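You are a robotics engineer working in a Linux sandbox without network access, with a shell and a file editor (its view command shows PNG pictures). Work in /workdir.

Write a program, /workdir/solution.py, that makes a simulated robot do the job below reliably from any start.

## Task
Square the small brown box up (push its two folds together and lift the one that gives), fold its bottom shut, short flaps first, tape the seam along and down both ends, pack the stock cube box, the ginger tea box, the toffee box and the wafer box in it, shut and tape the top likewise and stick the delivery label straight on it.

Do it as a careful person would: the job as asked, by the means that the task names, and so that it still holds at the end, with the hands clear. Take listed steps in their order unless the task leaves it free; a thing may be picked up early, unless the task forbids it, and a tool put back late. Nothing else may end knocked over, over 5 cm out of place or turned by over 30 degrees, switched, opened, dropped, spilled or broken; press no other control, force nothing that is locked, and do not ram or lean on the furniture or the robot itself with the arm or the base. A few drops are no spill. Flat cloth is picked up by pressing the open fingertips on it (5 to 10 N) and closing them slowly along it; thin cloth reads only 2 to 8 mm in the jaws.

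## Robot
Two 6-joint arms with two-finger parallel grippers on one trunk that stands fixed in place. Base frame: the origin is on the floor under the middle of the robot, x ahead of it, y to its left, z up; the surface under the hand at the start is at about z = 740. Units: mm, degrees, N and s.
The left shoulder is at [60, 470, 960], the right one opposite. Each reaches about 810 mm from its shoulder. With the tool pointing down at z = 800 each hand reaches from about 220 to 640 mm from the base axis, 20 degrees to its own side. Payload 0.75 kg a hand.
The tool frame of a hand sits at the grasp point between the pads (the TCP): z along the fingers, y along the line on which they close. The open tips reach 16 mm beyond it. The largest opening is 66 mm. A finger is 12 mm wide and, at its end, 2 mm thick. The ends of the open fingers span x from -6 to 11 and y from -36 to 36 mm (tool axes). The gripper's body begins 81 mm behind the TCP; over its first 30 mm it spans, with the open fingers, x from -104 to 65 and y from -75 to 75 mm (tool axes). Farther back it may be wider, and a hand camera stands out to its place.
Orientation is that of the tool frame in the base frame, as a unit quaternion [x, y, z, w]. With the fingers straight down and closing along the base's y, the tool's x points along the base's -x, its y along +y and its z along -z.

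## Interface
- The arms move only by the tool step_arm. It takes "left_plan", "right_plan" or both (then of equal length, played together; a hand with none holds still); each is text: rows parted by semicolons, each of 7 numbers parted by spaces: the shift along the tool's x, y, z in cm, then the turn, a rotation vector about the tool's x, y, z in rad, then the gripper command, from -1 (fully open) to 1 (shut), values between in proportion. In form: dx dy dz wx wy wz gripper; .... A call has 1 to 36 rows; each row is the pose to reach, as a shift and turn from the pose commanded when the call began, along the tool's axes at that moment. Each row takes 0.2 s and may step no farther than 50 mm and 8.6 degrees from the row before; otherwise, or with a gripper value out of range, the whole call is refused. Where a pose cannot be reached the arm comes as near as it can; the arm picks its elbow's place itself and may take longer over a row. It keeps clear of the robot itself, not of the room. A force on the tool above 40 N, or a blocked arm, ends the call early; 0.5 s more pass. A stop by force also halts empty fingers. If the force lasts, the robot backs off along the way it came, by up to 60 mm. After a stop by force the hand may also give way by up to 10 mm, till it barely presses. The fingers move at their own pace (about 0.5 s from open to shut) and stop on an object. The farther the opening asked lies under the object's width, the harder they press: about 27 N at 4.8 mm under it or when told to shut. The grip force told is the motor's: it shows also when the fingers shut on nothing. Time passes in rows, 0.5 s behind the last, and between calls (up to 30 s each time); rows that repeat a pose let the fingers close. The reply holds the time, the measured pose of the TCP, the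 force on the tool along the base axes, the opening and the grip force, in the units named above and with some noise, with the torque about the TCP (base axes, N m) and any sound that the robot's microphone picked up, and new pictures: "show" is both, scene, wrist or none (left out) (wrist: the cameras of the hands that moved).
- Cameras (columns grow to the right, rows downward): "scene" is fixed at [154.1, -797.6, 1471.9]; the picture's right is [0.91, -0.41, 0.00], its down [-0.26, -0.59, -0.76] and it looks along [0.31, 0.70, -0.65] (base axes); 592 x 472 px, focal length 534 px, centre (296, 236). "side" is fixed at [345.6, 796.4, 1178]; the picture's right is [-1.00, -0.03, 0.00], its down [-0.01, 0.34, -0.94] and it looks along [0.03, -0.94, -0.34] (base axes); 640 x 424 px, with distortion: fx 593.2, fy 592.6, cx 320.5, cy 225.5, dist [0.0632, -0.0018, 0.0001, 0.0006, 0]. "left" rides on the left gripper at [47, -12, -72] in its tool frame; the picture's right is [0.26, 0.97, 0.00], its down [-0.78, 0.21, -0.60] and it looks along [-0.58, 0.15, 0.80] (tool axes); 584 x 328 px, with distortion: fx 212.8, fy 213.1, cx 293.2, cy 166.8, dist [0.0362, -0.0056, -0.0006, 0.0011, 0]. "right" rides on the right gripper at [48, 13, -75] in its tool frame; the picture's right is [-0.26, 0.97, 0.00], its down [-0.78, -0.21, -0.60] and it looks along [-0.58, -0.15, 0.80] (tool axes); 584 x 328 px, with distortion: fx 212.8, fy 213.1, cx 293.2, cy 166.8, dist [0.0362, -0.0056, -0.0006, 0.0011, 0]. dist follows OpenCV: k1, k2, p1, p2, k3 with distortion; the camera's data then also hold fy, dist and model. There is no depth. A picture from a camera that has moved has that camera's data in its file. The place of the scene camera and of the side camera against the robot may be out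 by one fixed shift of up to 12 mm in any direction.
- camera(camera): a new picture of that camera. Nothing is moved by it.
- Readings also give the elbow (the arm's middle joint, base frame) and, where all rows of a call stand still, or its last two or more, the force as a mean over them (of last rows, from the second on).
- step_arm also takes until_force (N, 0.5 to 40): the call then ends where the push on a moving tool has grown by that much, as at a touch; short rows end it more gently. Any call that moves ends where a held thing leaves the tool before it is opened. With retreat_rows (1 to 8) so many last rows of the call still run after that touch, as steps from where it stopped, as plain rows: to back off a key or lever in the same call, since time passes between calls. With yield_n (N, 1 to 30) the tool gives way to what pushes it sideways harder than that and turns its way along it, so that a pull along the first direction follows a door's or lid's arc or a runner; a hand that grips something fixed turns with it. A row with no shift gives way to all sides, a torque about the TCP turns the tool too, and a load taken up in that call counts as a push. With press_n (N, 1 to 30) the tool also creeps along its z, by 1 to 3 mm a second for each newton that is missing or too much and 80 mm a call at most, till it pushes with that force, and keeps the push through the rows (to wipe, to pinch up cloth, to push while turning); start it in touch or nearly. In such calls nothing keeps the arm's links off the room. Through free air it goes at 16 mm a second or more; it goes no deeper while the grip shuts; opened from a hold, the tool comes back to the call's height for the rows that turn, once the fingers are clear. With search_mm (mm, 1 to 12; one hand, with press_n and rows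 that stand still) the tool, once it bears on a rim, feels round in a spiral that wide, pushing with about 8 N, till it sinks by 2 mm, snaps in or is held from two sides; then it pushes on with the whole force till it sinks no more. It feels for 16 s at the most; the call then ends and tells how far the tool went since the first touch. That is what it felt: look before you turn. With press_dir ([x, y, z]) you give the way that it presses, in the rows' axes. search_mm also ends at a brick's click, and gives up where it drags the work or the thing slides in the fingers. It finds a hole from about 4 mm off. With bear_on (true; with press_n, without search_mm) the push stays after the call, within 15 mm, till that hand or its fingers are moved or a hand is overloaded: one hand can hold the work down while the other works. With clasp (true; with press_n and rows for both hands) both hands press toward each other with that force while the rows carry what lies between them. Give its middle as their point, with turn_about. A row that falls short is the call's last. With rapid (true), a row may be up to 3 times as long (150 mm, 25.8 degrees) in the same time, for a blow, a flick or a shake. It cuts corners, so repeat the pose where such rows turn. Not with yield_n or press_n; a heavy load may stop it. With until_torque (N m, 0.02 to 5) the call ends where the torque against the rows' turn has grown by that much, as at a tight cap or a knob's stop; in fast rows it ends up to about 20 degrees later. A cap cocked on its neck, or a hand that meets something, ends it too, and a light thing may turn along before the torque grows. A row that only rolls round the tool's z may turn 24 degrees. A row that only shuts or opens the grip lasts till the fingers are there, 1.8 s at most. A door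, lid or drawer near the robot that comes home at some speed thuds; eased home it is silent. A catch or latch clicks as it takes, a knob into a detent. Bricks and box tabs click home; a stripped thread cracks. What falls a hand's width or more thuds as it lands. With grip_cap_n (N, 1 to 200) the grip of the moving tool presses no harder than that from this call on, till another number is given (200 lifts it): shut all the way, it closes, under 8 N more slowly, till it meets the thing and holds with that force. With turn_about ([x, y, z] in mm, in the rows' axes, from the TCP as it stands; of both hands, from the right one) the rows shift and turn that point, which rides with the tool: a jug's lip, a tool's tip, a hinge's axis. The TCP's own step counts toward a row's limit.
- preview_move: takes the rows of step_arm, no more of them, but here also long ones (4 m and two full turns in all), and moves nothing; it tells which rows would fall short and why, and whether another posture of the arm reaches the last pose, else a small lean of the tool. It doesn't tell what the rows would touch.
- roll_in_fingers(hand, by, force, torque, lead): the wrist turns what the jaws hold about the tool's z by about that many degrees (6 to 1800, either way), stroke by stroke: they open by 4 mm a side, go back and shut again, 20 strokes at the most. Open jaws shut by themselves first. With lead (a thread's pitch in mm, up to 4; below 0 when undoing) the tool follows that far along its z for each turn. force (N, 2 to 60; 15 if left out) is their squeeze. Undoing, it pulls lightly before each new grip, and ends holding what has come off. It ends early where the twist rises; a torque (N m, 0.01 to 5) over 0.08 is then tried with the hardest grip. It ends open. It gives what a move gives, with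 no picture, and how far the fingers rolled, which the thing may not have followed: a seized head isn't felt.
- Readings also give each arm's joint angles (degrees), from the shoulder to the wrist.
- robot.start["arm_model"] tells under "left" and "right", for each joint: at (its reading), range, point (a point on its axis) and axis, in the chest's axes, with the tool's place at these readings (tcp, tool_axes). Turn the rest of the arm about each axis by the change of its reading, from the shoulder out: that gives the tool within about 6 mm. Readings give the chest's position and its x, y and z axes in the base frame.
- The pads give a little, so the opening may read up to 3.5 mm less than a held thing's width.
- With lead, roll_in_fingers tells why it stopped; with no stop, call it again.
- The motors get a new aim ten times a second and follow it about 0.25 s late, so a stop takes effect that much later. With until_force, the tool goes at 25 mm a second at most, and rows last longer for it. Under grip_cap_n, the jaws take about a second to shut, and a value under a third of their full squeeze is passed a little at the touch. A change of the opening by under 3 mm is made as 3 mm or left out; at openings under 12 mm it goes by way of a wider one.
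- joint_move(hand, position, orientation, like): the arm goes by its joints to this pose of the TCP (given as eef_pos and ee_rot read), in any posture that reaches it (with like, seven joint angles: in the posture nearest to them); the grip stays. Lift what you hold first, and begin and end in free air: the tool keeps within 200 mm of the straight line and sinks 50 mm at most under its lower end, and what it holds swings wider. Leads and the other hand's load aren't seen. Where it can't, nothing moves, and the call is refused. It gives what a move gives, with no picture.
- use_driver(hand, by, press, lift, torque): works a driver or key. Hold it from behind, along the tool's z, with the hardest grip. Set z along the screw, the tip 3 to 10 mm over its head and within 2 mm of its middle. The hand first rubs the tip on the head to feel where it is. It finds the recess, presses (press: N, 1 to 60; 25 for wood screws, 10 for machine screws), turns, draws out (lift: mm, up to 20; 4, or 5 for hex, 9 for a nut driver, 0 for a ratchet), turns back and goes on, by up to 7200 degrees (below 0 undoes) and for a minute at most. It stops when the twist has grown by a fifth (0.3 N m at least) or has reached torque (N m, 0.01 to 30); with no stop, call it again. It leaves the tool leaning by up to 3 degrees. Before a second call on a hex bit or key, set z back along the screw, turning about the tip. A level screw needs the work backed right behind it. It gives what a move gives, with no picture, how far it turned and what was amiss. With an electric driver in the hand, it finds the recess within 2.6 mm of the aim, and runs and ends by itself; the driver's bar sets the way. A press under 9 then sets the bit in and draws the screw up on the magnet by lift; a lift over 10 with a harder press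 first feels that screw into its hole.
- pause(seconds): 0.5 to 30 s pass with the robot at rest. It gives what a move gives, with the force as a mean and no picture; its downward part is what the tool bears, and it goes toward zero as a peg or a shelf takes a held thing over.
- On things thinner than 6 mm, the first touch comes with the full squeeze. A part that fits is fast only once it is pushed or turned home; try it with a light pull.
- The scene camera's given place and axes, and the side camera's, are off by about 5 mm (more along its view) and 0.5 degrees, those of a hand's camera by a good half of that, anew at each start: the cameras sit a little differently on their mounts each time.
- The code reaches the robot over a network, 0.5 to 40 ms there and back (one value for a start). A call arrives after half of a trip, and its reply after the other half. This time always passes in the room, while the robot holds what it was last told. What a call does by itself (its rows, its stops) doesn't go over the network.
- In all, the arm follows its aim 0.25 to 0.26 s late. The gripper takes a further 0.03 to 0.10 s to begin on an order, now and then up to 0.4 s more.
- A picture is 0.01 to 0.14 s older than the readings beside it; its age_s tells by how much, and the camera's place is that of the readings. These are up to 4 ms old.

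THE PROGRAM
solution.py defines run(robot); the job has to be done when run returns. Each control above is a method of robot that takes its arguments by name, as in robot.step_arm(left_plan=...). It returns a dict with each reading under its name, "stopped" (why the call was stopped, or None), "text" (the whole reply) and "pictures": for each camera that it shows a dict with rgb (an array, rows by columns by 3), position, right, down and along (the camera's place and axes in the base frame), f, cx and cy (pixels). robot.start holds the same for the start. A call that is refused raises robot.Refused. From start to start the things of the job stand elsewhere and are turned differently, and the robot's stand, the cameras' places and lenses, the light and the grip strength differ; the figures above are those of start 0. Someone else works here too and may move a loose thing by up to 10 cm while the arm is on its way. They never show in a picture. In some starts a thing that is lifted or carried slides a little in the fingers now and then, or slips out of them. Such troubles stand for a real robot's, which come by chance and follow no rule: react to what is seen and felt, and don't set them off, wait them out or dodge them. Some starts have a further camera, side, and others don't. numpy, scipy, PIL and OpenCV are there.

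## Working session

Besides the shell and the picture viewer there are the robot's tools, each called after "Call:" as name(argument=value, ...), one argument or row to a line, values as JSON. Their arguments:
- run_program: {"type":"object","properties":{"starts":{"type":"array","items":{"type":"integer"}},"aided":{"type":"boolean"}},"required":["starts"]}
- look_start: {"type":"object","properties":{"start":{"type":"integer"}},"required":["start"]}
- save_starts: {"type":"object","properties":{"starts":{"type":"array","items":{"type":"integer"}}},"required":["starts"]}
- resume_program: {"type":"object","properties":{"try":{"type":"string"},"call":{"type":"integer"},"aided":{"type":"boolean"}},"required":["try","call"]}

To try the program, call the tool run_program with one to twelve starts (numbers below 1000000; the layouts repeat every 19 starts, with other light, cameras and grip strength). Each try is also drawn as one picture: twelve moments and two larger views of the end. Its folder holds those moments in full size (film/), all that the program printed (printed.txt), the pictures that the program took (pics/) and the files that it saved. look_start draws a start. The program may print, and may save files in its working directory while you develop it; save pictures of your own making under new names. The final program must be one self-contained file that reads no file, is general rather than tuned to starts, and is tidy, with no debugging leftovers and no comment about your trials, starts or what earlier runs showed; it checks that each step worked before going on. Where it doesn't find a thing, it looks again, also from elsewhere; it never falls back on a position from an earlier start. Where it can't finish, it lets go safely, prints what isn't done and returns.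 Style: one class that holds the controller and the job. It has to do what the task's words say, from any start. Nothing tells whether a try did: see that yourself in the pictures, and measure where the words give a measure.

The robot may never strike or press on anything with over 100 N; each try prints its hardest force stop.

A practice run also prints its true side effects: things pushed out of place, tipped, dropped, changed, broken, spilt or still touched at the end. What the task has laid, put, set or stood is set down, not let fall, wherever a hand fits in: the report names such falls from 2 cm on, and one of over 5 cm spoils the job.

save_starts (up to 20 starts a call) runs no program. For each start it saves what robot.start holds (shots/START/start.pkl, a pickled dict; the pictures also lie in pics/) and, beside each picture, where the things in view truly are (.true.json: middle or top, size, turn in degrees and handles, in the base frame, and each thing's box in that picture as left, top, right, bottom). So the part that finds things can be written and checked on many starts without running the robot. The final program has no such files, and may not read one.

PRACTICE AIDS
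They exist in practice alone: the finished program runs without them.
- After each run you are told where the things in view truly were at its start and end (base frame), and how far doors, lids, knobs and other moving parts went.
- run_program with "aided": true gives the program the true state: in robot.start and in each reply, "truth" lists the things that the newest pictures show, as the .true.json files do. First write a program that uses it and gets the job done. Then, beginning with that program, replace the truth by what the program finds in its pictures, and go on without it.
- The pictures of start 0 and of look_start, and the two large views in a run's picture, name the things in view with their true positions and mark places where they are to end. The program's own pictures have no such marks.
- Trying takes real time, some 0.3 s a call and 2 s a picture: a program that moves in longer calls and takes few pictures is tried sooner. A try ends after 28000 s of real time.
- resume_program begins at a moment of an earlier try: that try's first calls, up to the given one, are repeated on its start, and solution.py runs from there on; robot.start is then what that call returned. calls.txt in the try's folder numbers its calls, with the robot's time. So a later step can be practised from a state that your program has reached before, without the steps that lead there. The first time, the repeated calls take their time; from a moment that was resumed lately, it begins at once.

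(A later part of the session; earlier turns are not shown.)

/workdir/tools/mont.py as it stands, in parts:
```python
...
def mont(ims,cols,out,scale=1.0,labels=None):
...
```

```bash
cd /workdir && cat src/c_ctrl.py && cat dev/dev.py && cat exp/e13.py && cat tools/dry2.py
```

```text
class Trouble(Exception):
    """A step could not be done."""


class Packer:
    """The two arms, what is known of the table, and the job."""

    def __init__(self, robot):
        self.robot = robot
        self.reading = robot.start
        self.random = np.random.default_rng(0)
        # Calibration: joint offsets, shift of the arm's base, pose of the camera on the hand.
        self.offset = {h: np.zeros(6) for h in SIDE}
        self.base = {h: np.zeros(3) for h in SIDE}
        self.mount = dict(MOUNT)
        # Control: wanted joint readings, their last direction, a correction, and the pose last commanded.
        self.wanted = {h: self.joints(h) for h in SIDE}
        self.way = {h: np.zeros(6) for h in SIDE}
        self.trim = {h: np.zeros(6) for h in SIDE}
        self.load = {h: np.zeros(4) for h in SIDE}
        self.command = {h: forward(h, q - lag(h, q, 0, self.load[h])) for h, q in self.wanted.items()}
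        self.opening = {h: OPEN for h in SIDE}
        # The room: blocks by the name of their thing, and balls round what each hand holds.
        self.solids = {'stand': [block(pose(), [-200, -800, 700], [175, 800, 836])]}
        self.held = {h: np.zeros((0, 4)) for h in SIDE}

    # -------------------------------------------------------------- where the arms are

    def joints(self, hand):
        return np.radians(np.delete(self.reading[hand + '_joint angles'], 2))

    def tool(self, hand, q):
        return shifted(forward(hand, q + self.offset[hand]), self.base[hand])

    def at(self, hand):
        return self.tool(hand, self.joints(hand))

    def aim(self, hand):
        return self.tool(hand, self.wanted[hand])

    def postures(self, hand, T):
        found = [q - self.offset[hand] for q in inverse(hand, shifted(T, -self.base[hand]))]
        return [q for q in found if (q > JOINT_LOW).all() and (q < JOINT_HIGH).all()]

    def balls(self, hand, path, opening=None):
        """Centres (postures x balls x 3) and radii of the balls round an arm, its hand and its load."""
        points, _, R = chain(hand, np.atleast_2d(path) + self.offset[hand])
        points = points + self.base[hand]
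        local = np.vstack([hand_balls(hand, self.opening[hand] if opening is None else opening), self.held[hand]])
        share = np.linspace(.15, 1, 6)[:, None]
        fore = points[:, 4:5] + share * (points[:, 2:3] - points[:, 4:5])
        centres = points[:, 5:6] + local[:, :3] @ R.transpose(0, 2, 1)
        return np.concatenate([centres, fore], 1), np.r_[local[:, 3], [36] * 6]

    def clearance(self, hand, path, ignore=(), opening=None, other=None):
        """For each posture, the least distance to the table, the things on it and the other arm."""
        centres, radii = self.balls(hand, path, opening)
        room = np.full(centres.shape[:2], 999.0) if 'table' in ignore else centres[..., 2] - TABLE
        for name, solids in self.solids.items():
            for solid in solids if name not in ignore else ():
                room = np.minimum(room, block_distance(centres, solid))
        if 'arm' not in ignore:
            theirs, sizes = self.balls(OTHER[hand], self.wanted[OTHER[hand]] if other is None else other)
            square = (centres ** 2).sum(-1)[..., None] + (theirs ** 2).sum(-1)[:, None] \
                - 2 * centres @ theirs.transpose(0, 2, 1)
            room = np.minimum(room, (np.sqrt(np.maximum(square, 0)) - sizes).min(-1))
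        return (room - radii).min(1)

    # -------------------------------------------------------------- planning

    def follow(self, hand, q, poses, counts):
        """The joint path from q along straight lines through poses, or None if the arm cannot follow."""
        path, start = [q], self.tool(hand, q)
        for T, count in zip(poses, counts):
            done, step = 0.0, 1 / count
            while done < 1 - 1e-9:
                found = self.postures(hand, between(start, T, min(1, done + step)))
                found = [f for f in found if np.abs(f - path[-1]).max() < .25]
                if found:
                    path.append(found[0])
                    done, step = done + step, min(2 * step, 1 / count)
                elif step * count > .2:
                    step /= 2
                else:
                    return None
            start = T

    @staticmethod
    def counts(start, poses, mm, deg):
        steps = [apart(A, B) for A, B in zip([start] + poses, poses)]
        return [max(1, math.ceil(max(far / mm, turn / deg))) for far, turn in steps]

    def ways(self, hand, poses):
        """The joint paths, one for each posture of the wrist that can do it, through these poses."""
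        counts = self.counts(poses[0], poses[1:], 30, 7)
        paths = [self.follow(hand, q, poses[1:], counts) for q in self.postures(hand, poses[0])]
        return [p for p in paths if p is not None]

    @staticmethod
    def ease(path):
        """Degrees to spare along a path: to the joint ends, a stretched elbow and a straight wrist."""
        return math.degrees(min((path - JOINT_LOW).min(), (JOINT_HIGH - path).min(), path[:, 2].min() - .4,
                                np.abs(path[:, 4]).min() + .05))

    def route(self, hand, goal, ignore=()):
        """Corners of a joint path to the goal posture that keeps clear of everything."""
        start, scale = self.wanted[hand], np.array([500, 500, 400, 200, 250, 120])
        ends = np.array([start, goal])
        at_ends = self.clearance(hand, ends, ignore)

        def length(a, b):
            return np.linalg.norm((a - b) * scale, axis=-1)

        def free(a, b):
            path = np.linspace(a, b, int(length(a, b) / 12) + 2)
            straight = path[np.abs(path[:, 4]) < .17, 3]
            if len(straight) and np.ptp(straight) > .5:
                return False
            needed = np.minimum((at_ends - 2 + .15 * length(path[:, None], ends)).min(1), 22)
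            return (self.clearance(hand, path, ignore) >= needed).all()

        if free(start, goal):
            return [start, goal]
        trees = [[[start]], [[goal]]]
        for attempt in range(1200):
            mine, theirs = trees[attempt % 2], trees[1 - attempt % 2]
            branch = mine[self.random.integers(len(mine))]
            new = branch[-1] + self.random.uniform(0, .4) * (theirs[0][0] - branch[-1])
            new = new + (self.random.normal(size=6) - [0, 1, .5, 0, 0, 0]) * self.random.uniform(20, 110) / scale
            new = np.clip(new, np.maximum(JOINT_LOW, [-1, -.9, .5, -9, -9, -9]), np.minimum(JOINT_HIGH, [1.8, 9, 2.7, 9, 9, 9]))
            if abs(new[4]) < .2 or not free(branch[-1], new):
                continue
            mine.append(branch + [new])
            nearest = min(theirs, key=lambda b: length(b[-1], new) * self.random.uniform(.6, 1))
            if free(new, nearest[-1]):
                corners = (mine[-1] + nearest[::-1])[::1 - 2 * (attempt % 2)]
                short = [0]
                while short[-1] < len(corners) - 1:
                    short.append(next(k for k in range(len(corners) - 1, short[-1], -1)
                                      if k == short[-1] + 1 or free(corners[short[-1]], corners[k])))
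                return [corners[k] for k in short]
        raise Trouble('the %s arm has no free way' % hand)

    # -------------------------------------------------------------- moving

    def call(self, control, **arguments):
        reply = getattr(self.robot, control)(**arguments)
        if 'clock' in reply:
            self.reading = reply
        return reply

    def play(self, paths, **options):
        """Plays joint paths of equal length, aiming past sag and friction. True if nothing stopped it."""
        for first in range(0, len(next(iter(paths.values()))), 36):
            plans = {}
            for hand, path in paths.items():
                origin, rows = inv(self.command[hand]), []
                for q in path[first:first + 36]:
                    self.way[hand] = np.clip(self.way[hand] + np.degrees(q - self.wanted[hand]) / .1, -1, 1)
                    self.wanted[hand] = q
                    self.command[hand] = forward(hand, q + self.trim[hand] - lag(hand, q, self.way[hand], self.load[hand]))
                    step = origin @ self.command[hand]
                    row = [*step[:3, 3] / 10, *rotvec(step[:3, :3]), 1 - 2 * self.opening[hand] / OPEN]
                    rows.append(' '.join('%.6f' % v for v in row))
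                plans[hand + '_plan'] = ';'.join(rows)
            reply = self.call('step_arm', **plans, **options)
            if reply['stopped'] or 'out of reach' in reply['text']:
                for hand in paths:
                    self.wanted[hand], self.way[hand], self.trim[hand] = self.joints(hand), np.zeros(6), np.zeros(6)
                    self.command[hand] = forward(hand, self.wanted[hand])
                return False
        return True

    def move(self, targets, mm=24, deg=5, **options):
        """Moves hands along straight lines, each to a pose or through a list of poses, mm and deg a row."""
        targets = {h: [T] if isinstance(T, np.ndarray) else list(T) for h, T in targets.items()}
        counts = np.max([self.counts(self.aim(h), T, mm, deg) for h, T in targets.items()], 0)
        paths = {h: [self.wanted[h]] for h in targets}
        for leg, count in enumerate(counts):
            for count in (count, 2 * count, 4 * count):
                legs = {h: self.follow(h, paths[h][-1], [T[leg]], [count]) for h, T in targets.items()}
                if any(p is None for p in legs.values()):
                    raise Trouble('a move is out of reach')
                if len({len(p) for p in legs.values()}) == 1:
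                    break
            for hand, path in legs.items():
                paths[hand] += list(path[1:]) + [path[-1]] * (max(map(len, legs.values())) - len(path))
        return self.play({h: p[1:] for h, p in paths.items()}, **options)

    def travel(self, hand, goal, ignore=(), pace=1.0):
        """Takes an arm round whatever is in its way to a posture."""
        self.trim[hand] = np.zeros(6)
        for _ in range(3):
            corners, path = self.route(hand, goal, ignore), []
            for a, b in zip(corners, corners[1:]):
                poses = [forward(hand, q) for q in np.linspace(a, b, 13)]
                far, turn = 12 * np.max([apart(A, B) for A, B in zip(poses, poses[1:])], 0)
                count = math.ceil(max(far / 36, turn / 6.8, np.abs(a - b).max() / .2, .5) / pace)
                path += [a + (b - a) * .3 / count] + list(np.linspace(a, b, count + 1)[1:])
            if self.play({hand: path}) and np.abs(self.joints(hand) - goal).max() < .1:
                return
            self.wanted[hand] = self.joints(hand)
        raise Trouble('the %s arm is held up' % hand)

    def reach(self, hand, poses, ignore=(), pace=1.0):
        """Travels to the first of some poses, in the posture from which the rest are best followed."""
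        paths = self.ways(hand, [poses] if isinstance(poses, np.ndarray) else poses)
        if not paths:
            raise Trouble('a place is out of the %s arm\'s reach' % hand)
        best = max(paths, key=lambda p: min(self.ease(p), 15) - np.abs(p[0] - self.wanted[hand]).sum())
        self.travel(hand, best[0], ignore, pace)

    def settle(self, *hands):
        """Makes up for what friction still holds the joints back."""
        for hand in hands:
            error = self.wanted[hand] - self.joints(hand)
            self.trim[hand] = self.trim[hand] + np.where(error * self.way[hand] > 0, error, 0)
        self.play({h: [self.wanted[h]] for h in hands})

    def jaws(self, hand, opening, **options):
        self.opening[hand] = opening
        self.play({hand: [self.wanted[hand]] * 2}, **options)
        return self.reading[hand + '_width']

import pickle, copy, os, sys, time, json, glob
np.set_printoptions(precision=1, suppress=True, linewidth=200)
BOX = 'small brown box'; GUN = 'red tape gun'
CAL = {14: {'left': ([0.58, 0.16, -0.21, -1.47, 0.73, 0.54], [2.81, 1.14, -0.34], [3.89, 0.92, -1.22, -0.23, 0.09, 0.03]), 'right': ([-0.28, 0.34, 0.01, 0.17, 1.78, -2.11], [6.31, 3.36, 1.95], [-1.63, -2.21, 0.02, 0.01, 0.04, 0.06])},
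       9: {'left': ([0.48, 0.13, -0.14, -1.39, 2.03, 1.8], [6.86, -0.15, -1.77], [3.53, -1.6, 3.56, 0, -0.32, -0.22]), 'right': ([-0.19, 0.29, -0.75, 1.05, -3.46, -3.8], [-16.41, 0.32, -0.52], [3.01, -0.58, 2.34, -0.07, -0.02, 0.01])},
       4: {'left': ([0.66, 0.52, -0.81, -1.32, -3.4, 4.07], [-10.55, -0.43, 0.76], [3.29, 0.65, -4.82, 0.2, -0.16, -0.15]), 'right': ([-0.88, -0.39, 0.38, 2.55, -0.03, -0.78], [-0.21, 0.72, 0.43], [-0.03, 0.59, 4.35, -0.21, -0.18, -0.15])}}
class Dev(Packer):
    """logging, truth and resume; mark(name) stores the state so that resume=(try, name) goes on from there"""
    def __init__(self, robot, cal=None, resume=None, old=None):
        self.n = 0; self.truth = {}
        if resume or old: robot_start = robot.start
        if resume:
            self.__dict__.update(pickle.load(open('/workdir/runs/%s/%s.pkl' % resume, 'rb'))); self.robot = robot
        elif old:
            l = [l for l in pickle.load(open('/workdir/runs/%s/log.pkl' % old[0], 'rb')) if l['n'] == old[1]][-1]
            robot.start = l['state']; Packer.__init__(self, robot); self.n = old[1]
            self.command, self.way, self.trim, self.wanted, self.truth = [dict(l[k]) for k in ('cmd', 'way', 'trim', 'qd', 'truth')]
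            self.opening = {h: (1 - g) * 33 for h, g in l['grip'].items()}
        else:
            Packer.__init__(self, robot)
            for t in robot.start.get('truth') or []: self.truth[t['name']] = dict(t, n=0)
        if cal is not None:
            for h in SIDE:
                o, b, m = CAL[cal][h]; self.offset[h] = np.radians(o); self.base[h] = np.array(b)
                self.mount[h] = pose(m[:3]) @ MOUNT[h] @ pose(R=Rotation.from_rotvec(m[3:], degrees=True).as_matrix())
    def call(self, control, **a):
        self.n += 1
        r = Packer.call(self, control, **a)
        for t in r.get('truth') or []: self.truth[t['name']] = dict(t, n=self.n)
        for line in r['text'].split('\n'):
            k = line.split(':')[0]
            if not (k.startswith(('left_', 'right_', 'chest', 'clock', 'taken', 'stops so far')) or 'allow a turn' in k): print('  >', self.n, line[:250])
        return r
    def mark(self, name):
        d = {k: v for k, v in self.__dict__.items() if k != 'robot'}
        d['reading'] = {k: v for k, v in self.reading.items() if k != 'pictures'}
        pickle.dump(d, open(name + '.pkl', 'wb')); print('MARK', name, 'call', self.n, 't=%.0f' % self.reading['clock'])
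    def snap(self, cam, name=None):
        r = self.call('camera', camera=cam); p = r['pictures'][cam]
        cv2.imwrite('%03d_%s.png' % (self.n, name or cam), p['rgb'][:, :, ::-1])
        pickle.dump(dict(p=p, cam=cam, q={h: self.joints(h) for h in SIDE}, truth=r.get('truth'), offset=self.offset, base=self.base, mount=self.mount, width={h: self.reading[h + '_width'] for h in SIDE}), open('%03d_%s.pk' % (self.n, name or cam), 'wb'))
        return p
    def tell(self, tag, hands='lr', things=()):
        r = self.reading; s = '%d %s t=%.0f' % (self.n, tag, r['clock'])
        for h in SIDE:
            if h[0] in hands: s += ' | %s %s e%s F%s w%.1f' % (h[0].upper(), self.at(h)[:3, 3].round().astype(int), (self.at(h)[:3, 3] - self.aim(h)[:3, 3]).round().astype(int), np.round(r[h + '_contact_force']).astype(int), r[h + '_width'])
        ang = {''.join(w[0] for w in n.split()[3:]): t['now'] for n, t in sorted(self.truth.items()) if 'now' in t and t['n'] == self.n}
        s += ' | ' + ' '.join('%s %.0f' % a for a in ang.items() if abs(a[1]) > .5 and (a[0] not in ('bw', 'rw') or 'lw' not in ang))
        for n in things:
            t = self.truth.get(n)
            if t and t['n'] == self.n: s += ' | %s %s y%d t%d %s' % (n[:5], np.array(t['centre'], int), t['yaw'], t['tilt'], np.array(t.get('handles', []), int).ravel())
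        print(' '.join(s.split()))
    def true_box(self, fresh=1):
        """origin in the middle, X left->right, Y to the top flaps, Z front->back"""
        M = {'front': (0, 0, -76.75), 'back': (0, 0, 76.75), 'left': (-111.75, 0, 0), 'right': (111.75, 0, 0)}; A = []; P = []
        last = max(t['n'] for n, t in self.truth.items() if n.startswith(BOX))
        for n, t in self.truth.items():
            w = n.split()[3:]
            if not n.startswith(BOX) or t['n'] < last - fresh + 1 or w == ['inside']: continue
            if not w: A.append(M['front']); P.append(t['centre'])
            elif w[1] == 'wall': A.append(M[w[0]]); P.append(t['centre'])
            else: A.append(np.add(M[w[0]], [0, (51 if w[0] in ('front', 'back') else 47) * (1 if w[1] == 'top' else -1), 0])); P.append(t['pivot'])
        A, P = np.array(A, float), np.array(P, float)
        R = Rotation.align_vectors(P - P.mean(0), A - A.mean(0))[0].as_matrix()
        return pose(P.mean(0) - R @ A.mean(0), R)
    def true_solids(self):
        for n, t in self.truth.items():
            if 'size' in t and 'centre' in t and not n.startswith(BOX):
                self.solids[n] = [(pose(t['centre'], rot(UP, t['yaw'])), np.array(t['size']) / 2)]
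    def gun_solids(self, start):
        g = {4: (417, -492, 0), 9: (566, -408, 18), 14: (414, -486, 10)}[start]; G = pose([g[0], g[1], 769], rot(UP, g[2]))
        self.solids[GUN] = [block(G, [-154, -30, -29], [-20, -6, 16]), block(G, [80, -62, -29], [154, 10, 27])] + [block(G @ pose([35, 11, 0], rot(UP, a)), [-50, -27, -29], [50, 27, 29]) for a in (0, 60, 120)]
        return G
def which(robot):
    for s in CAL:
        if np.allclose(pickle.load(open('/workdir/shots/%d/start.pkl' % s, 'rb'))['left_eef_pos'], robot.start['left_eef_pos'], atol=2): return s
def run(robot):
    s = which(robot); b = Dev(robot, s)
    for f in glob.glob('/workdir/shots/%d/pics/*.true.json' % s):
        for t in [v for v in json.load(open(f)).values() if isinstance(v, list)][0]: b.truth[t['name']] = dict(t, n=0)
    b.true_solids(); b.gun_solids(s)
    t = b.truth[BOX]; F = pose([*t['centre'][:2], TABLE], rot(UP, t['yaw'])) @ pose([-110, 0, 0])
    b.solids['box'] = [block(F, [0, -127, 0], [370, 127, 13])]
    tilt = {14: 3, 9: 5, 4: 7}[s]
    L = lambda x, z, y, lam, side: F @ tip([x, y, z], axes(lean(EX, lam), x=side * EY)) @ pose([-2.5, 0, 0])
    R = lambda x, z, y, side: F @ tip([x, y, z], axes(lean(-EX, tilt), y=side * EX)) @ pose([-2.5, -33 * side, 0])
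    def best(h, cands, script):
        out = []
        for c in cands:
            for p in b.ways(h, script(*c)): out.append((min(b.clearance(h, p, ('box', 'table', 'arm')).min(), 12) + min(b.ease(p), 12) - abs(c[0]) / 50, c, p))
        sc, c, p = max(out, key=lambda o: o[0]); print(h, c, round(sc)); return c, p
    b.opening['left'] = 0
    cl, pl = best('left', itertools.product((-30, 0, 30), (30, 38, 45), (1, -1)), lambda *c: [L(-10, 40, *c), L(-10, 1, *c), L(10, 1, *c)])
    cr, pr = best('right', itertools.product((-35, 0, 35), (1, -1)), lambda *c: [R(378, 60, *c), R(378, 8, *c), R(330, 110, *c), R(220, 150, *c), R(110, 110, *c)])
    b.travel('left', pl[0]); b.travel('right', pr[0])
    z0 = 12.2 - 66 * sin(tilt)
    b.move({'left': L(-10, -1, *cl), 'right': R(378, z0 - 1, *cr)}, mm=8); b.snap('scene'); b.tell('down')
    b.move({'left': L(10, -1, *cl), 'right': R(360, z0 - 1, *cr)}, mm=3); b.tell('push')
    for a in (6, 12, 20, 30, 45, 60):
        k = 10 if a < 25 else 7
        b.move({'right': R(220 + 150 * cos(a) - k, 3.5 + 150 * sin(a) - 4 * sin(a), *cr)}, mm=4 if a < 25 else 8); b.tell('arc %d' % a)
        if a == 30 and b.truth[BOX + ' left wall']['now'] < 10: return
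    A = lambda a: R(220 + 150 * cos(a) - 3, 3.5 + 150 * sin(a) - 8, *cr)
    b.move({'right': A(72)}, mm=8); b.move({'left': L(-10, 3, *cl)}, mm=8); b.move({'left': [L(-20, 60, *cl), L(-170, 150, *cl)]}); b.tell('left off'); b.mark('half')
    b.move({'right': [A(a) for a in range(80, 131, 10)]}, mm=8); b.snap('scene'); b.tell('over', 'r'); b.mark('over')
    b.move({'right': [R(220 + 150 * cos(a), 3.5 + 150 * sin(a), *cr) for a in range(125, 89, -7)] + [R(245, 160, *cr), R(270, 190, *cr)]}, mm=8); b.snap('scene'); b.tell('free', 'r'); b.mark('free')
import sys,pickle,numpy as np,os,traceback,time
ns={};exec(compile(open('/workdir/solution.py').read(),'/workdir/solution.py','exec'),ns);B=ns['Dev'];SIDE=ns['SIDE']
class R:
    class Refused(Exception):pass
    start=pickle.load(open('/workdir/shots/%s/start.pkl'%(sys.argv[1] if len(sys.argv)>1 else 14),'rb'))
def call(s,control,**a):
    r=dict(s.reading);r['text']='clock';r['stopped']=None;r.pop('truth',None);n=0
    for h in SIDE:
        r[h+'_joint angles']=np.insert(np.degrees(s.wanted[h]),2,0)
        if h+'_plan' in a:
            A=np.array([[0]*7]+[[float(v) for v in x.split()] for x in a[h+'_plan'].split(';')]);n=len(A)
            Rr=ns['Rotation'].from_rotvec(A[:,3:6]);d=np.linalg.norm(np.diff(A[:,:3],axis=0),axis=1).max()*10;t=np.degrees((Rr[:-1].inv()*Rr[1:]).magnitude()).max()
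            if d>50 or t>8.6: print('STEP TOO LONG',h,d,t)
    r['clock']+=.2*n+.3;s.reading=r;return r
B.call=call;B.snap=lambda *a,**k:None;B.mark=lambda s,n:None
last=[None]
def tell(s,tag,hands='lr',things=()):
    t=' '.join('%s %s c%d'%(h[0],np.degrees(s.wanted[h]).round().astype(int),s.clearance(h,s.wanted[h],('box',))[0]) for h in SIDE if h[0] in hands)
    if t and t!=last[0]: print(tag,'t%d'%s.reading['clock'],' '.join(t.split()))
    last[0]=t
B.tell=tell;t0=time.time()
try: ns['run'](R())
except ns['Trouble'] as e: print('ERR',e,[f.lineno for f in traceback.extract_tb(sys.exc_info()[2])],traceback.extract_tb(sys.exc_info()[2])[1].line)
print('cpu %.1f'%(time.time()-t0))
```

View /workdir/start0/pics/000_scene.png

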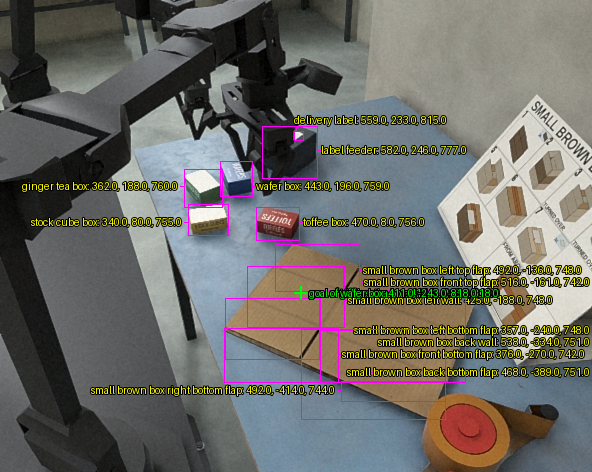

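```bash
cd /workdir && ls runs exp tools view | head -150 && cat runs/022_start4/printed.txt && cat mk.sh && cat tools/lay.py && cat shots/4/pics/*scene*.true.json | head -c 6000
```

```text
exp:
e1.py
e10.py
e11.py
e12.py
e13.py
e2.py
e3.py
e4.py
e5.py
e6.py
e7.py
e8.py
e9.py

runs:
002_start4
003_start4
004_start14
004_start4
004_start9
005_start4
006_start14
007_start14
008_start14
009_start14
010_start14
011_start14
012_start14
013_start14
014_start14
015_start14
016_start14
017_start14
018_start14
019_start14
020_start14
021_start14
022_start14
022_start4
022_start9

tools:
dry.py
dry2.py
fitarm.py
fitarm2.py
grip.py
gunv.py
lay.py
mont.py
plot.py
pnp.py
sag.py
sag2.py
t_kin.py

view:
a.png
b.png
cal.pkl
mask_004_start14_left.png
mask_004_start14_right.png
mask_004_start4_left.png
mask_004_start4_right.png
mask_004_start9_left.png
mask_004_start9_right.png
pnp.pkl
s1.png
s2.png
left (-30, 30, 1) 23
right (-35, -1) 16
4 down t=11 | L [363 -27 753] e[-1 1 0] F[-3 6 6] w0.0 | R [ 377 -394 763] e[ 0 -1 0] F[1 1 2] w65.9 | lw 2
5 push t=13 | L [368 -40 753] e[3 9 0] F[-9 24 14] w0.0 | R [ 377 -382 762] e[ 1 -7 -1] F[ -4 -16 11] w65.9 | lw 2
6 arc 6 t=15 | L [369 -41 753] e[4 7 1] F[-7 17 10] w0.0 | R [ 375 -384 775] e[-1 -9 -4] F[ 0 -12 -4] w65.9 | lw 2
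7 arc 12 t=16 | L [369 -41 753] e[4 7 1] F[-6 16 11] w0.0 | R [ 377 -383 791] e[ 1 -11 -3] F[ 0 -11 -2] w65.9 | lw 2
8 arc 20 t=18 | L [369 -41 753] e[4 7 1] F[-6 17 10] w0.0 | R [ 376 -381 810] e[ 0 -15 -4] F[ 0 -15 -3] w65.9 | lw 2
9 arc 30 t=19 | L [369 -41 753] e[4 7 1] F[-4 14 10] w0.0 | R [ 376 -368 833] e[ 0 -10 -4] F[-1 -8 -3] w65.9 | lw 27
10 arc 45 t=21 | L [368 -41 752] e[4 8 0] F[-4 15 10] w0.0 | R [ 376 -343 867] e[ 2 -9 0] F[ -1 -10 2] w65.9 | lw 44
11 arc 60 t=22 | L [368 -41 752] e[4 8 0] F[-5 14 10] w0.0 | R [ 376 -312 893] e[ 2 -9 3] F[-1 -8 7] w65.9 | lw 61
14 left off t=27 | L [359 132 900] e[ 1 0 -4] F[ 3 -3 -2] w0.0 | R [ 373 -280 898] e[ 0 -1 0] F[-2 -1 2] w65.9 | lw 20
MARK half call 14 t=27
16 over t=32 | R [ 367 -137 869] e[-1 -1 -1] F[-3 -4 1] w65.9 | lw 20
MARK over call 16 t=32
18 free t=38 | R [ 371 -285 946] e[-2 0 -4] F[-1 1 -3] w65.9 | lw 20
MARK free call 18 t=38
#!/bin/bash
cat "$@" > /workdir/solution.py && python3 -m py_compile /workdir/solution.py && rm -rf /workdir/__pycache__
import sys,glob; sys.path.insert(0,'tools')
from gunv import *
def truth(s):
    T={}
    for f in glob.glob('shots/%d/pics/*.true.json'%s):
        for t in [v for v in json.load(open(f)).values() if isinstance(v,list)][0]: T[t['name']]=t
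    return T
if __name__=='__main__':
  ims=[]
  for s in range(19):
    st=pickle.load(open('shots/%d/start.pkl'%s,'rb'));p=st['pictures']['scene'];k=.3
    W=pose([0,0,740],rot(UP,-90))
    im=rectify(p,campose(p),W,(-520,760),(60,900),k,step=200,gam=.9)
    px=lambda P:np.c_[(-P[:,1]+520)*k,(900-P[:,0])*k].astype(np.int32)
    for n,t in truth(s).items():
        if 'size' in t and 'centre' in t:
            a,b=t['size'][0]/2,t['size'][1]/2;c=np.array([[-a,-b,0],[a,-b,0],[a,b,0],[-a,b,0]])
            if n==BOX:c=np.array([[-110,-127,0],[260,-127,0],[260,127,0],[-110,127,0]])
            cv2.polylines(im,[px(tf(pose(t['centre'],rot(UP,t['yaw'])),c))],True,(0,0,255),1)
    cv2.putText(im,str(s),(5,20),0,.7,(0,255,255),2);ims.append(im)
  mont(ims,4,'view/a.png')
{"time_s": 0.0, "things": [{"name": "small brown box", "centre": [401.0, -155.0, 742.0], "size": [220.0, 101.0, 4.0], "yaw": -88.0, "tilt": 0, "foot_top_z": [740.0, 743.0], "box": [210, 270, 307, 313]}, {"name": "stock cube box", "centre": [257.0, 144.0, 755.0], "size": [75.0, 48.0, 30.0], "yaw": -22.0, "tilt": 0, "foot_top_z": [740.0, 770.0], "box": [393, 257, 441, 302]}, {"name": "small brown box inside", "top": [356.0, -157.0, 818.0], "size": [208.0, 138.0], "yaw": -88.0}, {"name": "ginger tea box", "centre": [259.0, 260.0, 760.0], "size": [80.0, 52.0, 40.0], "yaw": 14.0, "tilt": 0, "foot_top_z": [740.0, 780.0], "box": [455, 281, 495, 336]}, {"name": "toffee box", "centre": [431.0, 62.0, 756.0], "size": [78.0, 50.0, 32.0], "yaw": 32.0, "tilt": 0, "foot_top_z": [740.0, 772.0], "box": [319, 306, 349, 354]}, {"name": "wafer box", "centre": [412.0, 204.0, 759.0], "size": [80.0, 54.0, 38.0], "yaw": -18.0, "tilt": 0, "foot_top_z": [740.0, 778.0], "box": [382, 331, 440, 390]}, {"name": "delivery label", "centre":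 [546.0, 127.0, 815.0], "size": [76.0, 114.0, 0.0], "yaw": -71.0, "tilt": 0, "foot_top_z": [814.0, 816.0], "box": [303, 353, 365, 434]}, {"name": "small brown box left wall", "centre": [399.0, -120.0, 748.0], "moves": "turns", "axis": [-1.0, -0.04, 0.0], "pivot": [402.0, -195.0, 749.0], "now": 2.0, "shut_open": [90.0, 0.0], "box": [213, 238, 305, 310]}, {"name": "small brown box left bottom flap", "centre": [315.0, -124.0, 748.0], "handles": [[286.0, -149.0, 749.0]], "moves": "turns", "axis": [0.04, -1.0, 0.03], "pivot": [353.0, -122.0, 748.0], "now": 0.0, "shut_open": [90.0, 0.0], "box": [241, 213, 322, 271]}, {"name": "small brown box front bottom flap", "centre": [312.0, -159.0, 742.0], "handles": [[281.0, -124.0, 742.0]], "moves": "turns", "axis": [-0.04, 1.0, 0.0], "pivot": [350.0, -157.0, 742.0], "now": 0.0, "shut_open": [90.0, 0.0], "box": [241, 213, 323, 270]}, {"name": "small brown box left top flap", "centre": [484.0, -117.0, 748.0], "handles": [[514.0, -116.0, 748.0]], "moves": "turns", "axis": [-0.04, 1.0, -0.03], "pivot": [446.0, -118.0, 748.0], "now": 0.0, "shut_open": [90.0, 0.0], "box": [191, 274, 279, 342]}, {"name": "small brown box front top flap", "centre": [490.0, -152.0, 742.0], "handles": [[519.0, -151.0, 742.0]], "moves": "turns", "axis": [0.04, -1.0, 0.0], "pivot": [451.0, -153.0, 742.0], "now": 0.0, "shut_open": [90.0, 0.0], "box": [160, 276, 277, 345]}, {"name": "small brown box back wall", "centre": [407.0, -305.0, 751.0], "moves": "turns", "axis": [-1.0, -0.04, 0.0], "pivot": [411.0, -415.0, 749.0], "now": 178.0, "shut_open": [90.0, 0.0], "box": [122, 195, 241, 276]}, {"name": "small brown box back bottom flap", "centre": [318.0, -309.0, 751.0], "handles": [[290.0, -346.0, 751.0]], "moves": "turns", "axis": [0.04, -1.0, 0.0], "pivot": [356.0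, -307.0, 751.0], "now": 0.0, "shut_open": [90.0, 0.0], "box": [156, 182, 260, 236]}, {"name": "small brown box back top flap", "centre": [496.0, -302.0, 751.0], "handles": [[525.0, -300.0, 751.0]], "moves": "turns", "axis": [-0.04, 1.0, 0.0], "pivot": [457.0, -303.0, 751.0], "now": 0.0, "shut_open": [90.0, 0.0], "box": [98, 229, 210, 305]}, {"name": "label feeder", "centre": [570.0, 135.0, 777.0], "size": [120.0, 118.0, 75.0], "yaw": -71.0, "tilt": 0, "foot_top_z": [740.0, 815.0], "box": [285, 365, 375, 467]}]}
```

```bash
cd /workdir && ls runs/003_start4 runs/003_start4/pics | head -80; cat tools/gunv.py | head -60; cat tools/mont.py; cat tools/pnp.py
```

```text
runs/003_start4:
002_gun_top.png
004_gun_top2.png
006_gun_top3.png
008_gun_a.png
010_gun_a2.png
012_gun_top.png
014_gun_b.png
016_gun_b2.png
018_gun_top.png
020_board.png
021_scene.png
023_label2.png
025_label3.png
calls.txt
film
film.png
log.pkl
pics
printed.txt
solution.py

runs/003_start4/pics:
000_left.json
000_left.png
000_right.json
000_right.png
000_scene.json
000_scene.png
000_side.json
000_side.png
002_right.json
002_right.png
004_right.json
004_right.png
006_right.json
006_right.png
009_right.json
009_right.png
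011_right.json
011_right.png
013_right.json
013_right.png
015_right.json
015_right.png
018_right.json
018_right.png
020_right.json
020_right.png
022_right.json
022_right.png
023_scene.json
023_scene.png
025_left.json
025_left.png
027_left.json
027_left.png
import sys; sys.path.insert(0,'tools')
from pnp import *
exec(open('dev/base1.py').read())
def truecam(l,h,s):
    c=CAL[s][h];q=np.radians(np.delete(l['state'][h+'_joint angles'],2));C0=campose(l['r']['pictures'][h]);q=ik(h,C0@inv(CAM[h]),q)
    return shifted(fk(h,q+np.radians(c[0])),c[1])@pose(c[2][:3])@CAM[h]@pose([0,0,0],Rot.from_rotvec(c[2][3:],degrees=True).as_matrix())
def rectify(p,C,T,xr,yr,s,step=20,gam=.7):
    a,b=np.meshgrid(np.arange(xr[0],xr[1],1/s),np.arange(yr[1],yr[0],-1/s));P=np.stack([a,b,0*a],-1)
    u=proj(p,C,tf(T,P.reshape(-1,3))).reshape(a.shape+(2,)).astype(np.float32)
    im=cv2.remap((255*(p['rgb'][:,:,::-1]/255.)**gam).astype(np.uint8),u[...,0],u[...,1],cv2.INTER_CUBIC)
    for g in range(-1000,1001,step):
        x=int((g-xr[0])*s);y=int((yr[1]-g)*s)
        if 0<=x<im.shape[1]: im[::4,x]=(0,255,0);cv2.putText(im,str(g),(x-10,im.shape[0]-4),0,.4,(0,0,255))
        if 0<=y<im.shape[0]: im[y,::4]=(0,255,0);cv2.putText(im,str(g),(0,y+4),0,.4,(0,0,255))
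    return im
if __name__=='__main__':
    L=pickle.load(open('runs/003_start4/log.pkl','rb'));ims=[]
    for n,z in ((4,794),(6,794),(4,784),(2,742)):
        l=L[n];ims.append(rectify(l['r']['pictures']['right'],truecam(l,'right',4),pose([417,-492,z]),(-170,170),(-80,80),2.6))
    mont(ims,2,'view/a.png')
import sys,pickle,numpy as np,cv2
def mont(ims,cols,out,scale=1.0,labels=None):
    h=max(i.shape[0] for i in ims);w=max(i.shape[1] for i in ims)
    rows=(len(ims)+cols-1)//cols
    M=np.zeros((rows*h,cols*w,3),np.uint8)
    for k,i in enumerate(ims):
        i=i.copy()
        if labels: cv2.putText(i,str(labels[k]),(5,20),0,0.6,(0,255,255),2)
        M[k//cols*h:k//cols*h+i.shape[0],k%cols*w:k%cols*w+i.shape[1]]=i
    if scale!=1: M=cv2.resize(M,None,fx=scale,fy=scale,interpolation=cv2.INTER_AREA if scale<1 else cv2.INTER_CUBIC)
    cv2.imwrite(out,M)
if __name__=='__main__':
    out=sys.argv[1];cols=int(sys.argv[2]);sc=float(sys.argv[3]);fs=sys.argv[4:]
    mont([cv2.imread(f) for f in fs],cols,out,sc,[f.split('/')[-1][:-4] if 'shots' not in f else f.split('/')[1] for f in fs])
import sys,pickle; sys.path.insert(0,'dev'); sys.path.insert(0,'tools')
from lib0 import *
from scipy.optimize import least_squares
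from scipy.ndimage import map_coordinates
from mont import mont
np.set_printoptions(precision=2,suppress=True,linewidth=170)
def campose(p): return pose(p['position'],ortho(np.column_stack([p['right'],p['down'],p['along']])))
def proj(p,C,X):
    P=(np.atleast_2d(X)-C[:3,3])@C[:3,:3]; z=np.maximum(P[:,2],5); x=P[:,0]/z;y=P[:,1]/z
    k1,k2,p1,p2,_=p.get('dist',[0]*5); r=np.minimum(x*x+y*y,4); s=1+k1*r+k2*r*r
    return np.c_[p['f']*(x*s+2*p1*x*y+p2*(r+2*x*x))+p['cx']-.5,p.get('fy',p['f'])*(y*s+p1*(r+2*y*y)+2*p2*x*y)+p['cy']-.5]
def rays(p,C,uv):
    K=np.array([[p['f'],0,p['cx']-.5],[0,p.get('fy',p['f']),p['cy']-.5],[0,0,1]])
    x=cv2.undistortPoints(np.array(uv,float).reshape(-1,1,2),K,np.array(p.get('dist',[0.]*5),float)).reshape(-1,2)
    return np.c_[x,np.ones(len(x))]@C[:3,:3].T
def onz(p,C,uv,z):
    d=rays(p,C,uv);return C[:3,3]+d*((z-C[2,3])/d[:,2])[:,None]
def bump(C,x): return pose(C[:3,3]+x[:3],Rot.from_rotvec(x[3:]/300).as_matrix()@C[:3,:3])
def flat_edges(d):
    x0,x1,a,b,x2,x3=d
    E=[([x0,a,7.2],[x0,52,7.2]),([x0,-52,7.2],[x0,-a,7.2]),([x0+8,-a,7.4],[146,-a,12.2]),([154,-b,12.5],[x1,-b,12.5]),([x1,-b,12.5],[x1,-53,12.5]),([x1,53,12.5],[x1,b,12.5]),([x3,-47,12.5],[x3,47,12.5]),([x1,b,12.5],[154,b,12.5]),([146,a,12.2],[x0+8,a,7.4])]
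    P=[];D=[];I=[]
    for k,((A,B),n) in enumerate(zip(E,[8,8,16,24,8,8,10,24,16])):
        A,B=np.array(A),np.array(B);s=(np.arange(n)+.7)/(n+.4)
        P.append(A+s[:,None]*(B-A));D.append(np.tile(unit(B-A),(n,1)));I+= [k]*n
    return np.vstack(P),np.vstack(D),np.array(I)
D0=np.array([1,368,124,128,0,370.])
def tf(T,P): return np.asarray(P)@T[:3,:3].T+T[:3,3]
def search(p,C,P,Dv,feat,free,w):
    u=proj(p,C,P);t=proj(p,C,P+Dv)-u;t/=np.linalg.norm(t,axis=1)[:,None];n=np.c_[-t[:,1],t[:,0]]
    s=np.arange(-w-1,w+1.01,.5);U=u[:,None]+s[None,:,None]*n[:,None]
    f=map_coordinates(feat,[U[...,1],U[...,0]],order=1);ok=map_coordinates(free,[U[...,1],U[...,0]],order=0)>0
    g=(f[:,:-2]-f[:,2:])*(ok[:,:-2]&ok[:,2:]);k=g[:,1:-1].argmax(1)+1;i=np.arange(len(P))
    a,b,c=g[i,k-1],g[i,k],g[i,k+1];off=s[k+1]+.5*np.clip(.5*(a-c)/(a-2*b+c-1e-9),-1,1)
    good=(b>12)&ok[:,len(s)//2]&(a>0)&(c>0)
    return u+off[:,None]*n,n,good
def fingers(ims):
    I=np.array(ims).max(3);m=np.percentile(I,60,axis=0)<75
    m[:95]=0
    return m
def flatpose(L):
    T={}
    for l in L:
        for t in l['r'].get('truth') or []: T.setdefault(t['name'],t)
    loc={'':(110,0),' left wall':(75,0),' back wall':(260,0),' right wall':(295,0),' left top flap':(75,85),' left bottom flap':(75,-85),' right top flap':(295,85),' right bottom flap':(295,-85),' front top flap':(110,88.7),' front bottom flap':(110,-88.7),' back top flap':(260,88.7),' back bottom flap':(260,-88.7)}
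    A=np.array([v for k,v in loc.items() if 'small brown box'+k in T]);B=np.array([T['small brown box'+k]['centre'][:2] for k in loc if 'small brown box'+k in T])
    a=A-A.mean(0);b=B-B.mean(0);y=math.atan2((a[:,0]*b[:,1]-a[:,1]*b[:,0]).sum(),(a*b).sum())
    return pose(np.r_[B.mean(0)-rz(y)[:2,:2]@A.mean(0),740],rz(y)),T
if __name__=='__main__':
  out={}
  for run in sys.argv[1:]:
    L=pickle.load(open(f'runs/{run}/log.pkl','rb'));B,T=flatpose(L);P,Dv,I=flat_edges(D0);P=tf(B,P);Dv=Dv@B[:3,:3].T
    for h in SIDE:
        V=[(a,l) for a,l in zip(L[:-1],L[1:]) if l['what']=='cam' and l['name']==h][:40]
        m=fingers([l['r']['pictures'][h]['rgb'] for a,l in V]);free=1-cv2.dilate(m.astype(np.uint8),np.ones((9,9)));free[:2]=0;free[-2:]=0;free[:,:2]=0;free[:,-2:]=0
        cv2.imwrite(f'view/mask_{run}_{h}.png',m.astype(np.uint8)*255)
        res=[];ims=[]
        for a,l in V:
            p=l['r']['pictures'][h];C0=campose(p);C=C0.copy();im=p['rgb'].astype(np.float32)
            for w,sg in [(40,2),(30,1.5),(15,1),(6,.7),(3,.5),(2,.5)]:
                feat=cv2.GaussianBlur(np.clip(im[...,0]-im[...,2],10,70)*3 if w>4 else im[...,0]-.5*im[...,2],(0,0),sg)
                u,n,g=search(p,C,P,Dv,feat,free,w)
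                f=lambda x:np.r_[((proj(p,bump(C,x),P[g])-u[g])*n[g]).sum(1),x*(.15 if w>10 else .01)]
                s=least_squares(f,np.zeros(6),loss='soft_l1' if w>20 else 'cauchy',f_scale=max(w/10,.4));C=bump(C,s.x)
            r=s.fun[:-6];inl=abs(r)<1;gi=np.where(g)[0][inl]
            q=np.radians(np.delete(a['r'][h+'_joint angles'],2))
            res.append(dict(q=q,qc=ik(h,a['cmd'][h],q),C0=C0,C=C,idx=gi,u=u[gi],n=n[gi],rms=r[inl].std(),frac=inl.mean(),p={k:v for k,v in p.items() if k!='rgb'},k=l['n']))
            v=p['rgb'][:,:,::-1].copy()
            for x in proj(p,C0,P): cv2.circle(v,tuple(np.clip(x,-99,999).round().astype(int)),1,(0,0,255),-1)
            for x in proj(p,C,P): cv2.circle(v,tuple(np.clip(x,-99,999).round().astype(int)),1,(0,255,0),-1)
            ims.append(v)
        print(run,h,[(len(r['idx']),round(float(r['rms']),2)) for r in res][:14],np.array([r['frac'] for r in res]).round(1))
        out[run,h]=dict(B=B,views=res)
  mont(ims[:9],3,'view/a.png');pickle.dump(out,open('view/pnp.pkl','wb'))
```

```bash
cd /workdir && python3 tools/mont.py view/a.png 2 1.25 runs/003_start4/004_gun_top2.png runs/003_start4/006_gun_top3.png runs/003_start4/008_gun_a.png runs/003_start4/020_board.png; sed -n '/def gun_pose/,/^def /p' dev/base1.py; cat exp/e8.py | head -60
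```

```text
def gun_pose(p, d, deg):
    """gun frame with its roller's middle at p, travelling along d, handle deg from d."""
    c, s = math.cos(math.radians(deg)), math.sin(math.radians(deg)); d = unit(d)
    R = axes(np.cross(UP, d), x=-c * d - s * UP)
    return pose(np.asarray(p, float) - R @ ROLLER, R)
def boxT(b, fresh=2):
def run(robot):
    b = Bot(robot, 14, ('014_start14', 11))
    H = pose([-85, -18, 0], axes([1, 0, 0], [0, 1, 0]))
    try:
        A = shifted(b.aim('right'), [-120, 0, 10])
        b.move(None, A); b.move(None, A @ pose([0, 0, 0], ry(math.radians(-31))), deg=3, hold=3); b.snap('right'); b.tell('lean', 'r', [GUN])
        b.move(None, A, deg=3); b.snap('right'); b.tell('back', 'r', [GUN])
        d = unit([1, 1, 0]); p = np.array([340, -250, 752.5 + 12.5])
        P = lambda s, z, a: gun_pose(p + s * d + z * UP, d, a) @ H
        b.move(None, P(0, 40, 80)); b.snap('right'); b.tell('hang', 'r', [GUN])
        print('gun should be', (b.at('right') @ inv(H))[:3, 3])
        b.jump('left', view('left', [265, -75, 860], p + 50 * d + 20 * UP, UP, 20)); b.snap('left')
        for z in (20, 10, 5, 0):
            b.move(None, P(0, z, 80), mm=10, hold=2); b.tell('down %d' % z, 'r', [GUN])
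        b.snap('left')
        for s in (10, 20, 40, 80):
            b.move(None, P(s, 0, 80), mm=8, hold=2); b.tell('pull %d' % s, 'r', [GUN])
        b.snap('right'); b.snap('left'); b.snap('scene')
    finally: b.save()
```

View /workdir/view/a.png

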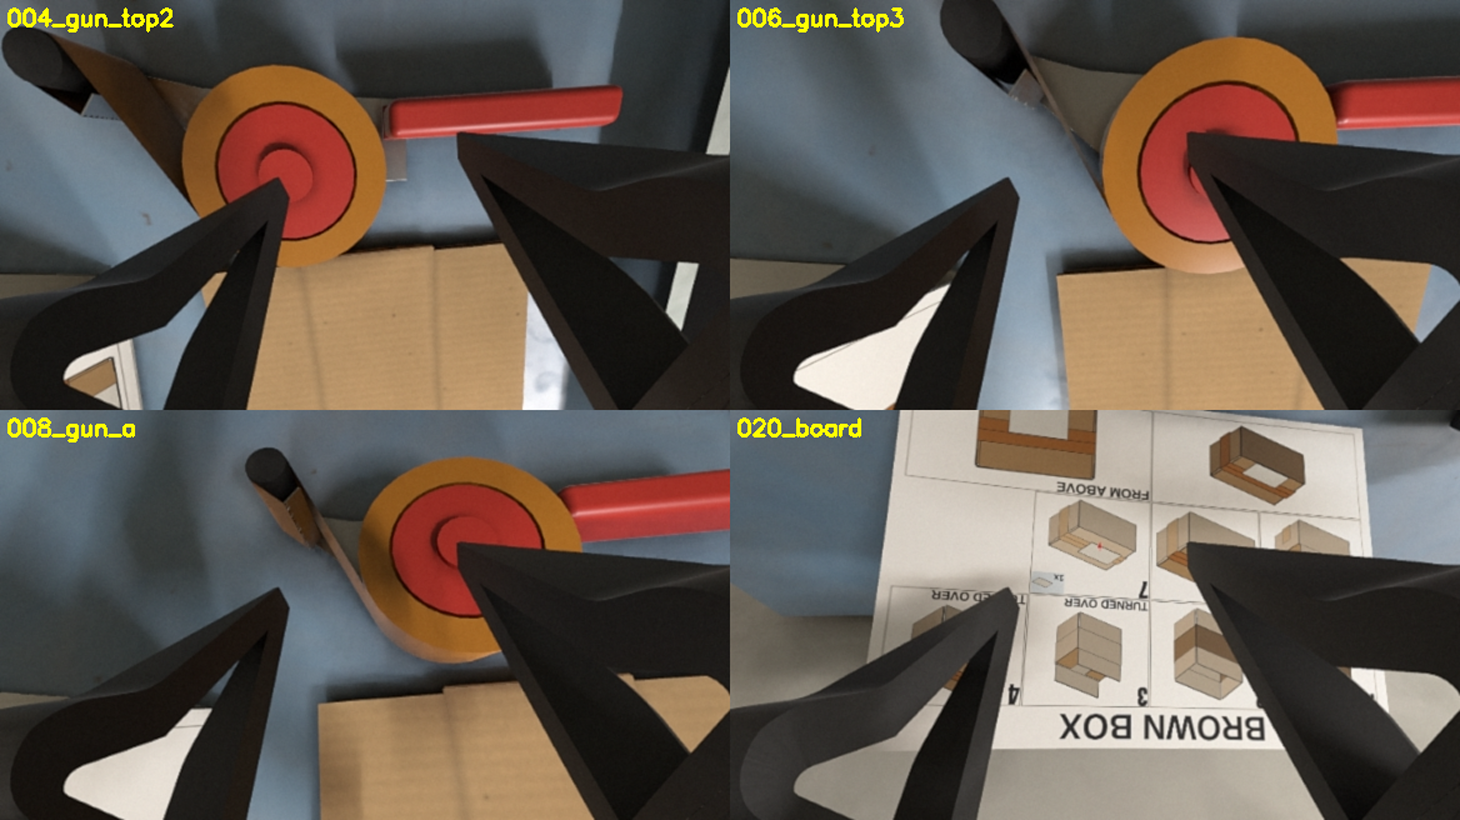

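```bash
cd /workdir && python3 - <<'E'
import cv2,numpy as np,sys
sys.path.insert(0,'tools')
from mont import mont
ims=[]
for f,(x,y) in [('004_gun_top2',(0,0)),('006_gun_top3',(140,0)),('008_gun_a',(160,10)),('010_gun_a2',(60,0)),('014_gun_b',(200,0)),('016_gun_b2',(300,0))]:
    im=cv2.imread('runs/003_start4/%s.png'%f)
    im=(255*(im/255.)**.6).astype(np.uint8)
    ims.append(cv2.resize(im[y:y+160,x:x+200],None,fx=2.4,fy=2.4,interpolation=cv2.INTER_CUBIC) if f<'010' else cv2.resize(im,None,fx=.82,fy=.82))
mont(ims,3,'view/a.png')
E
```

```text
(no output)
```

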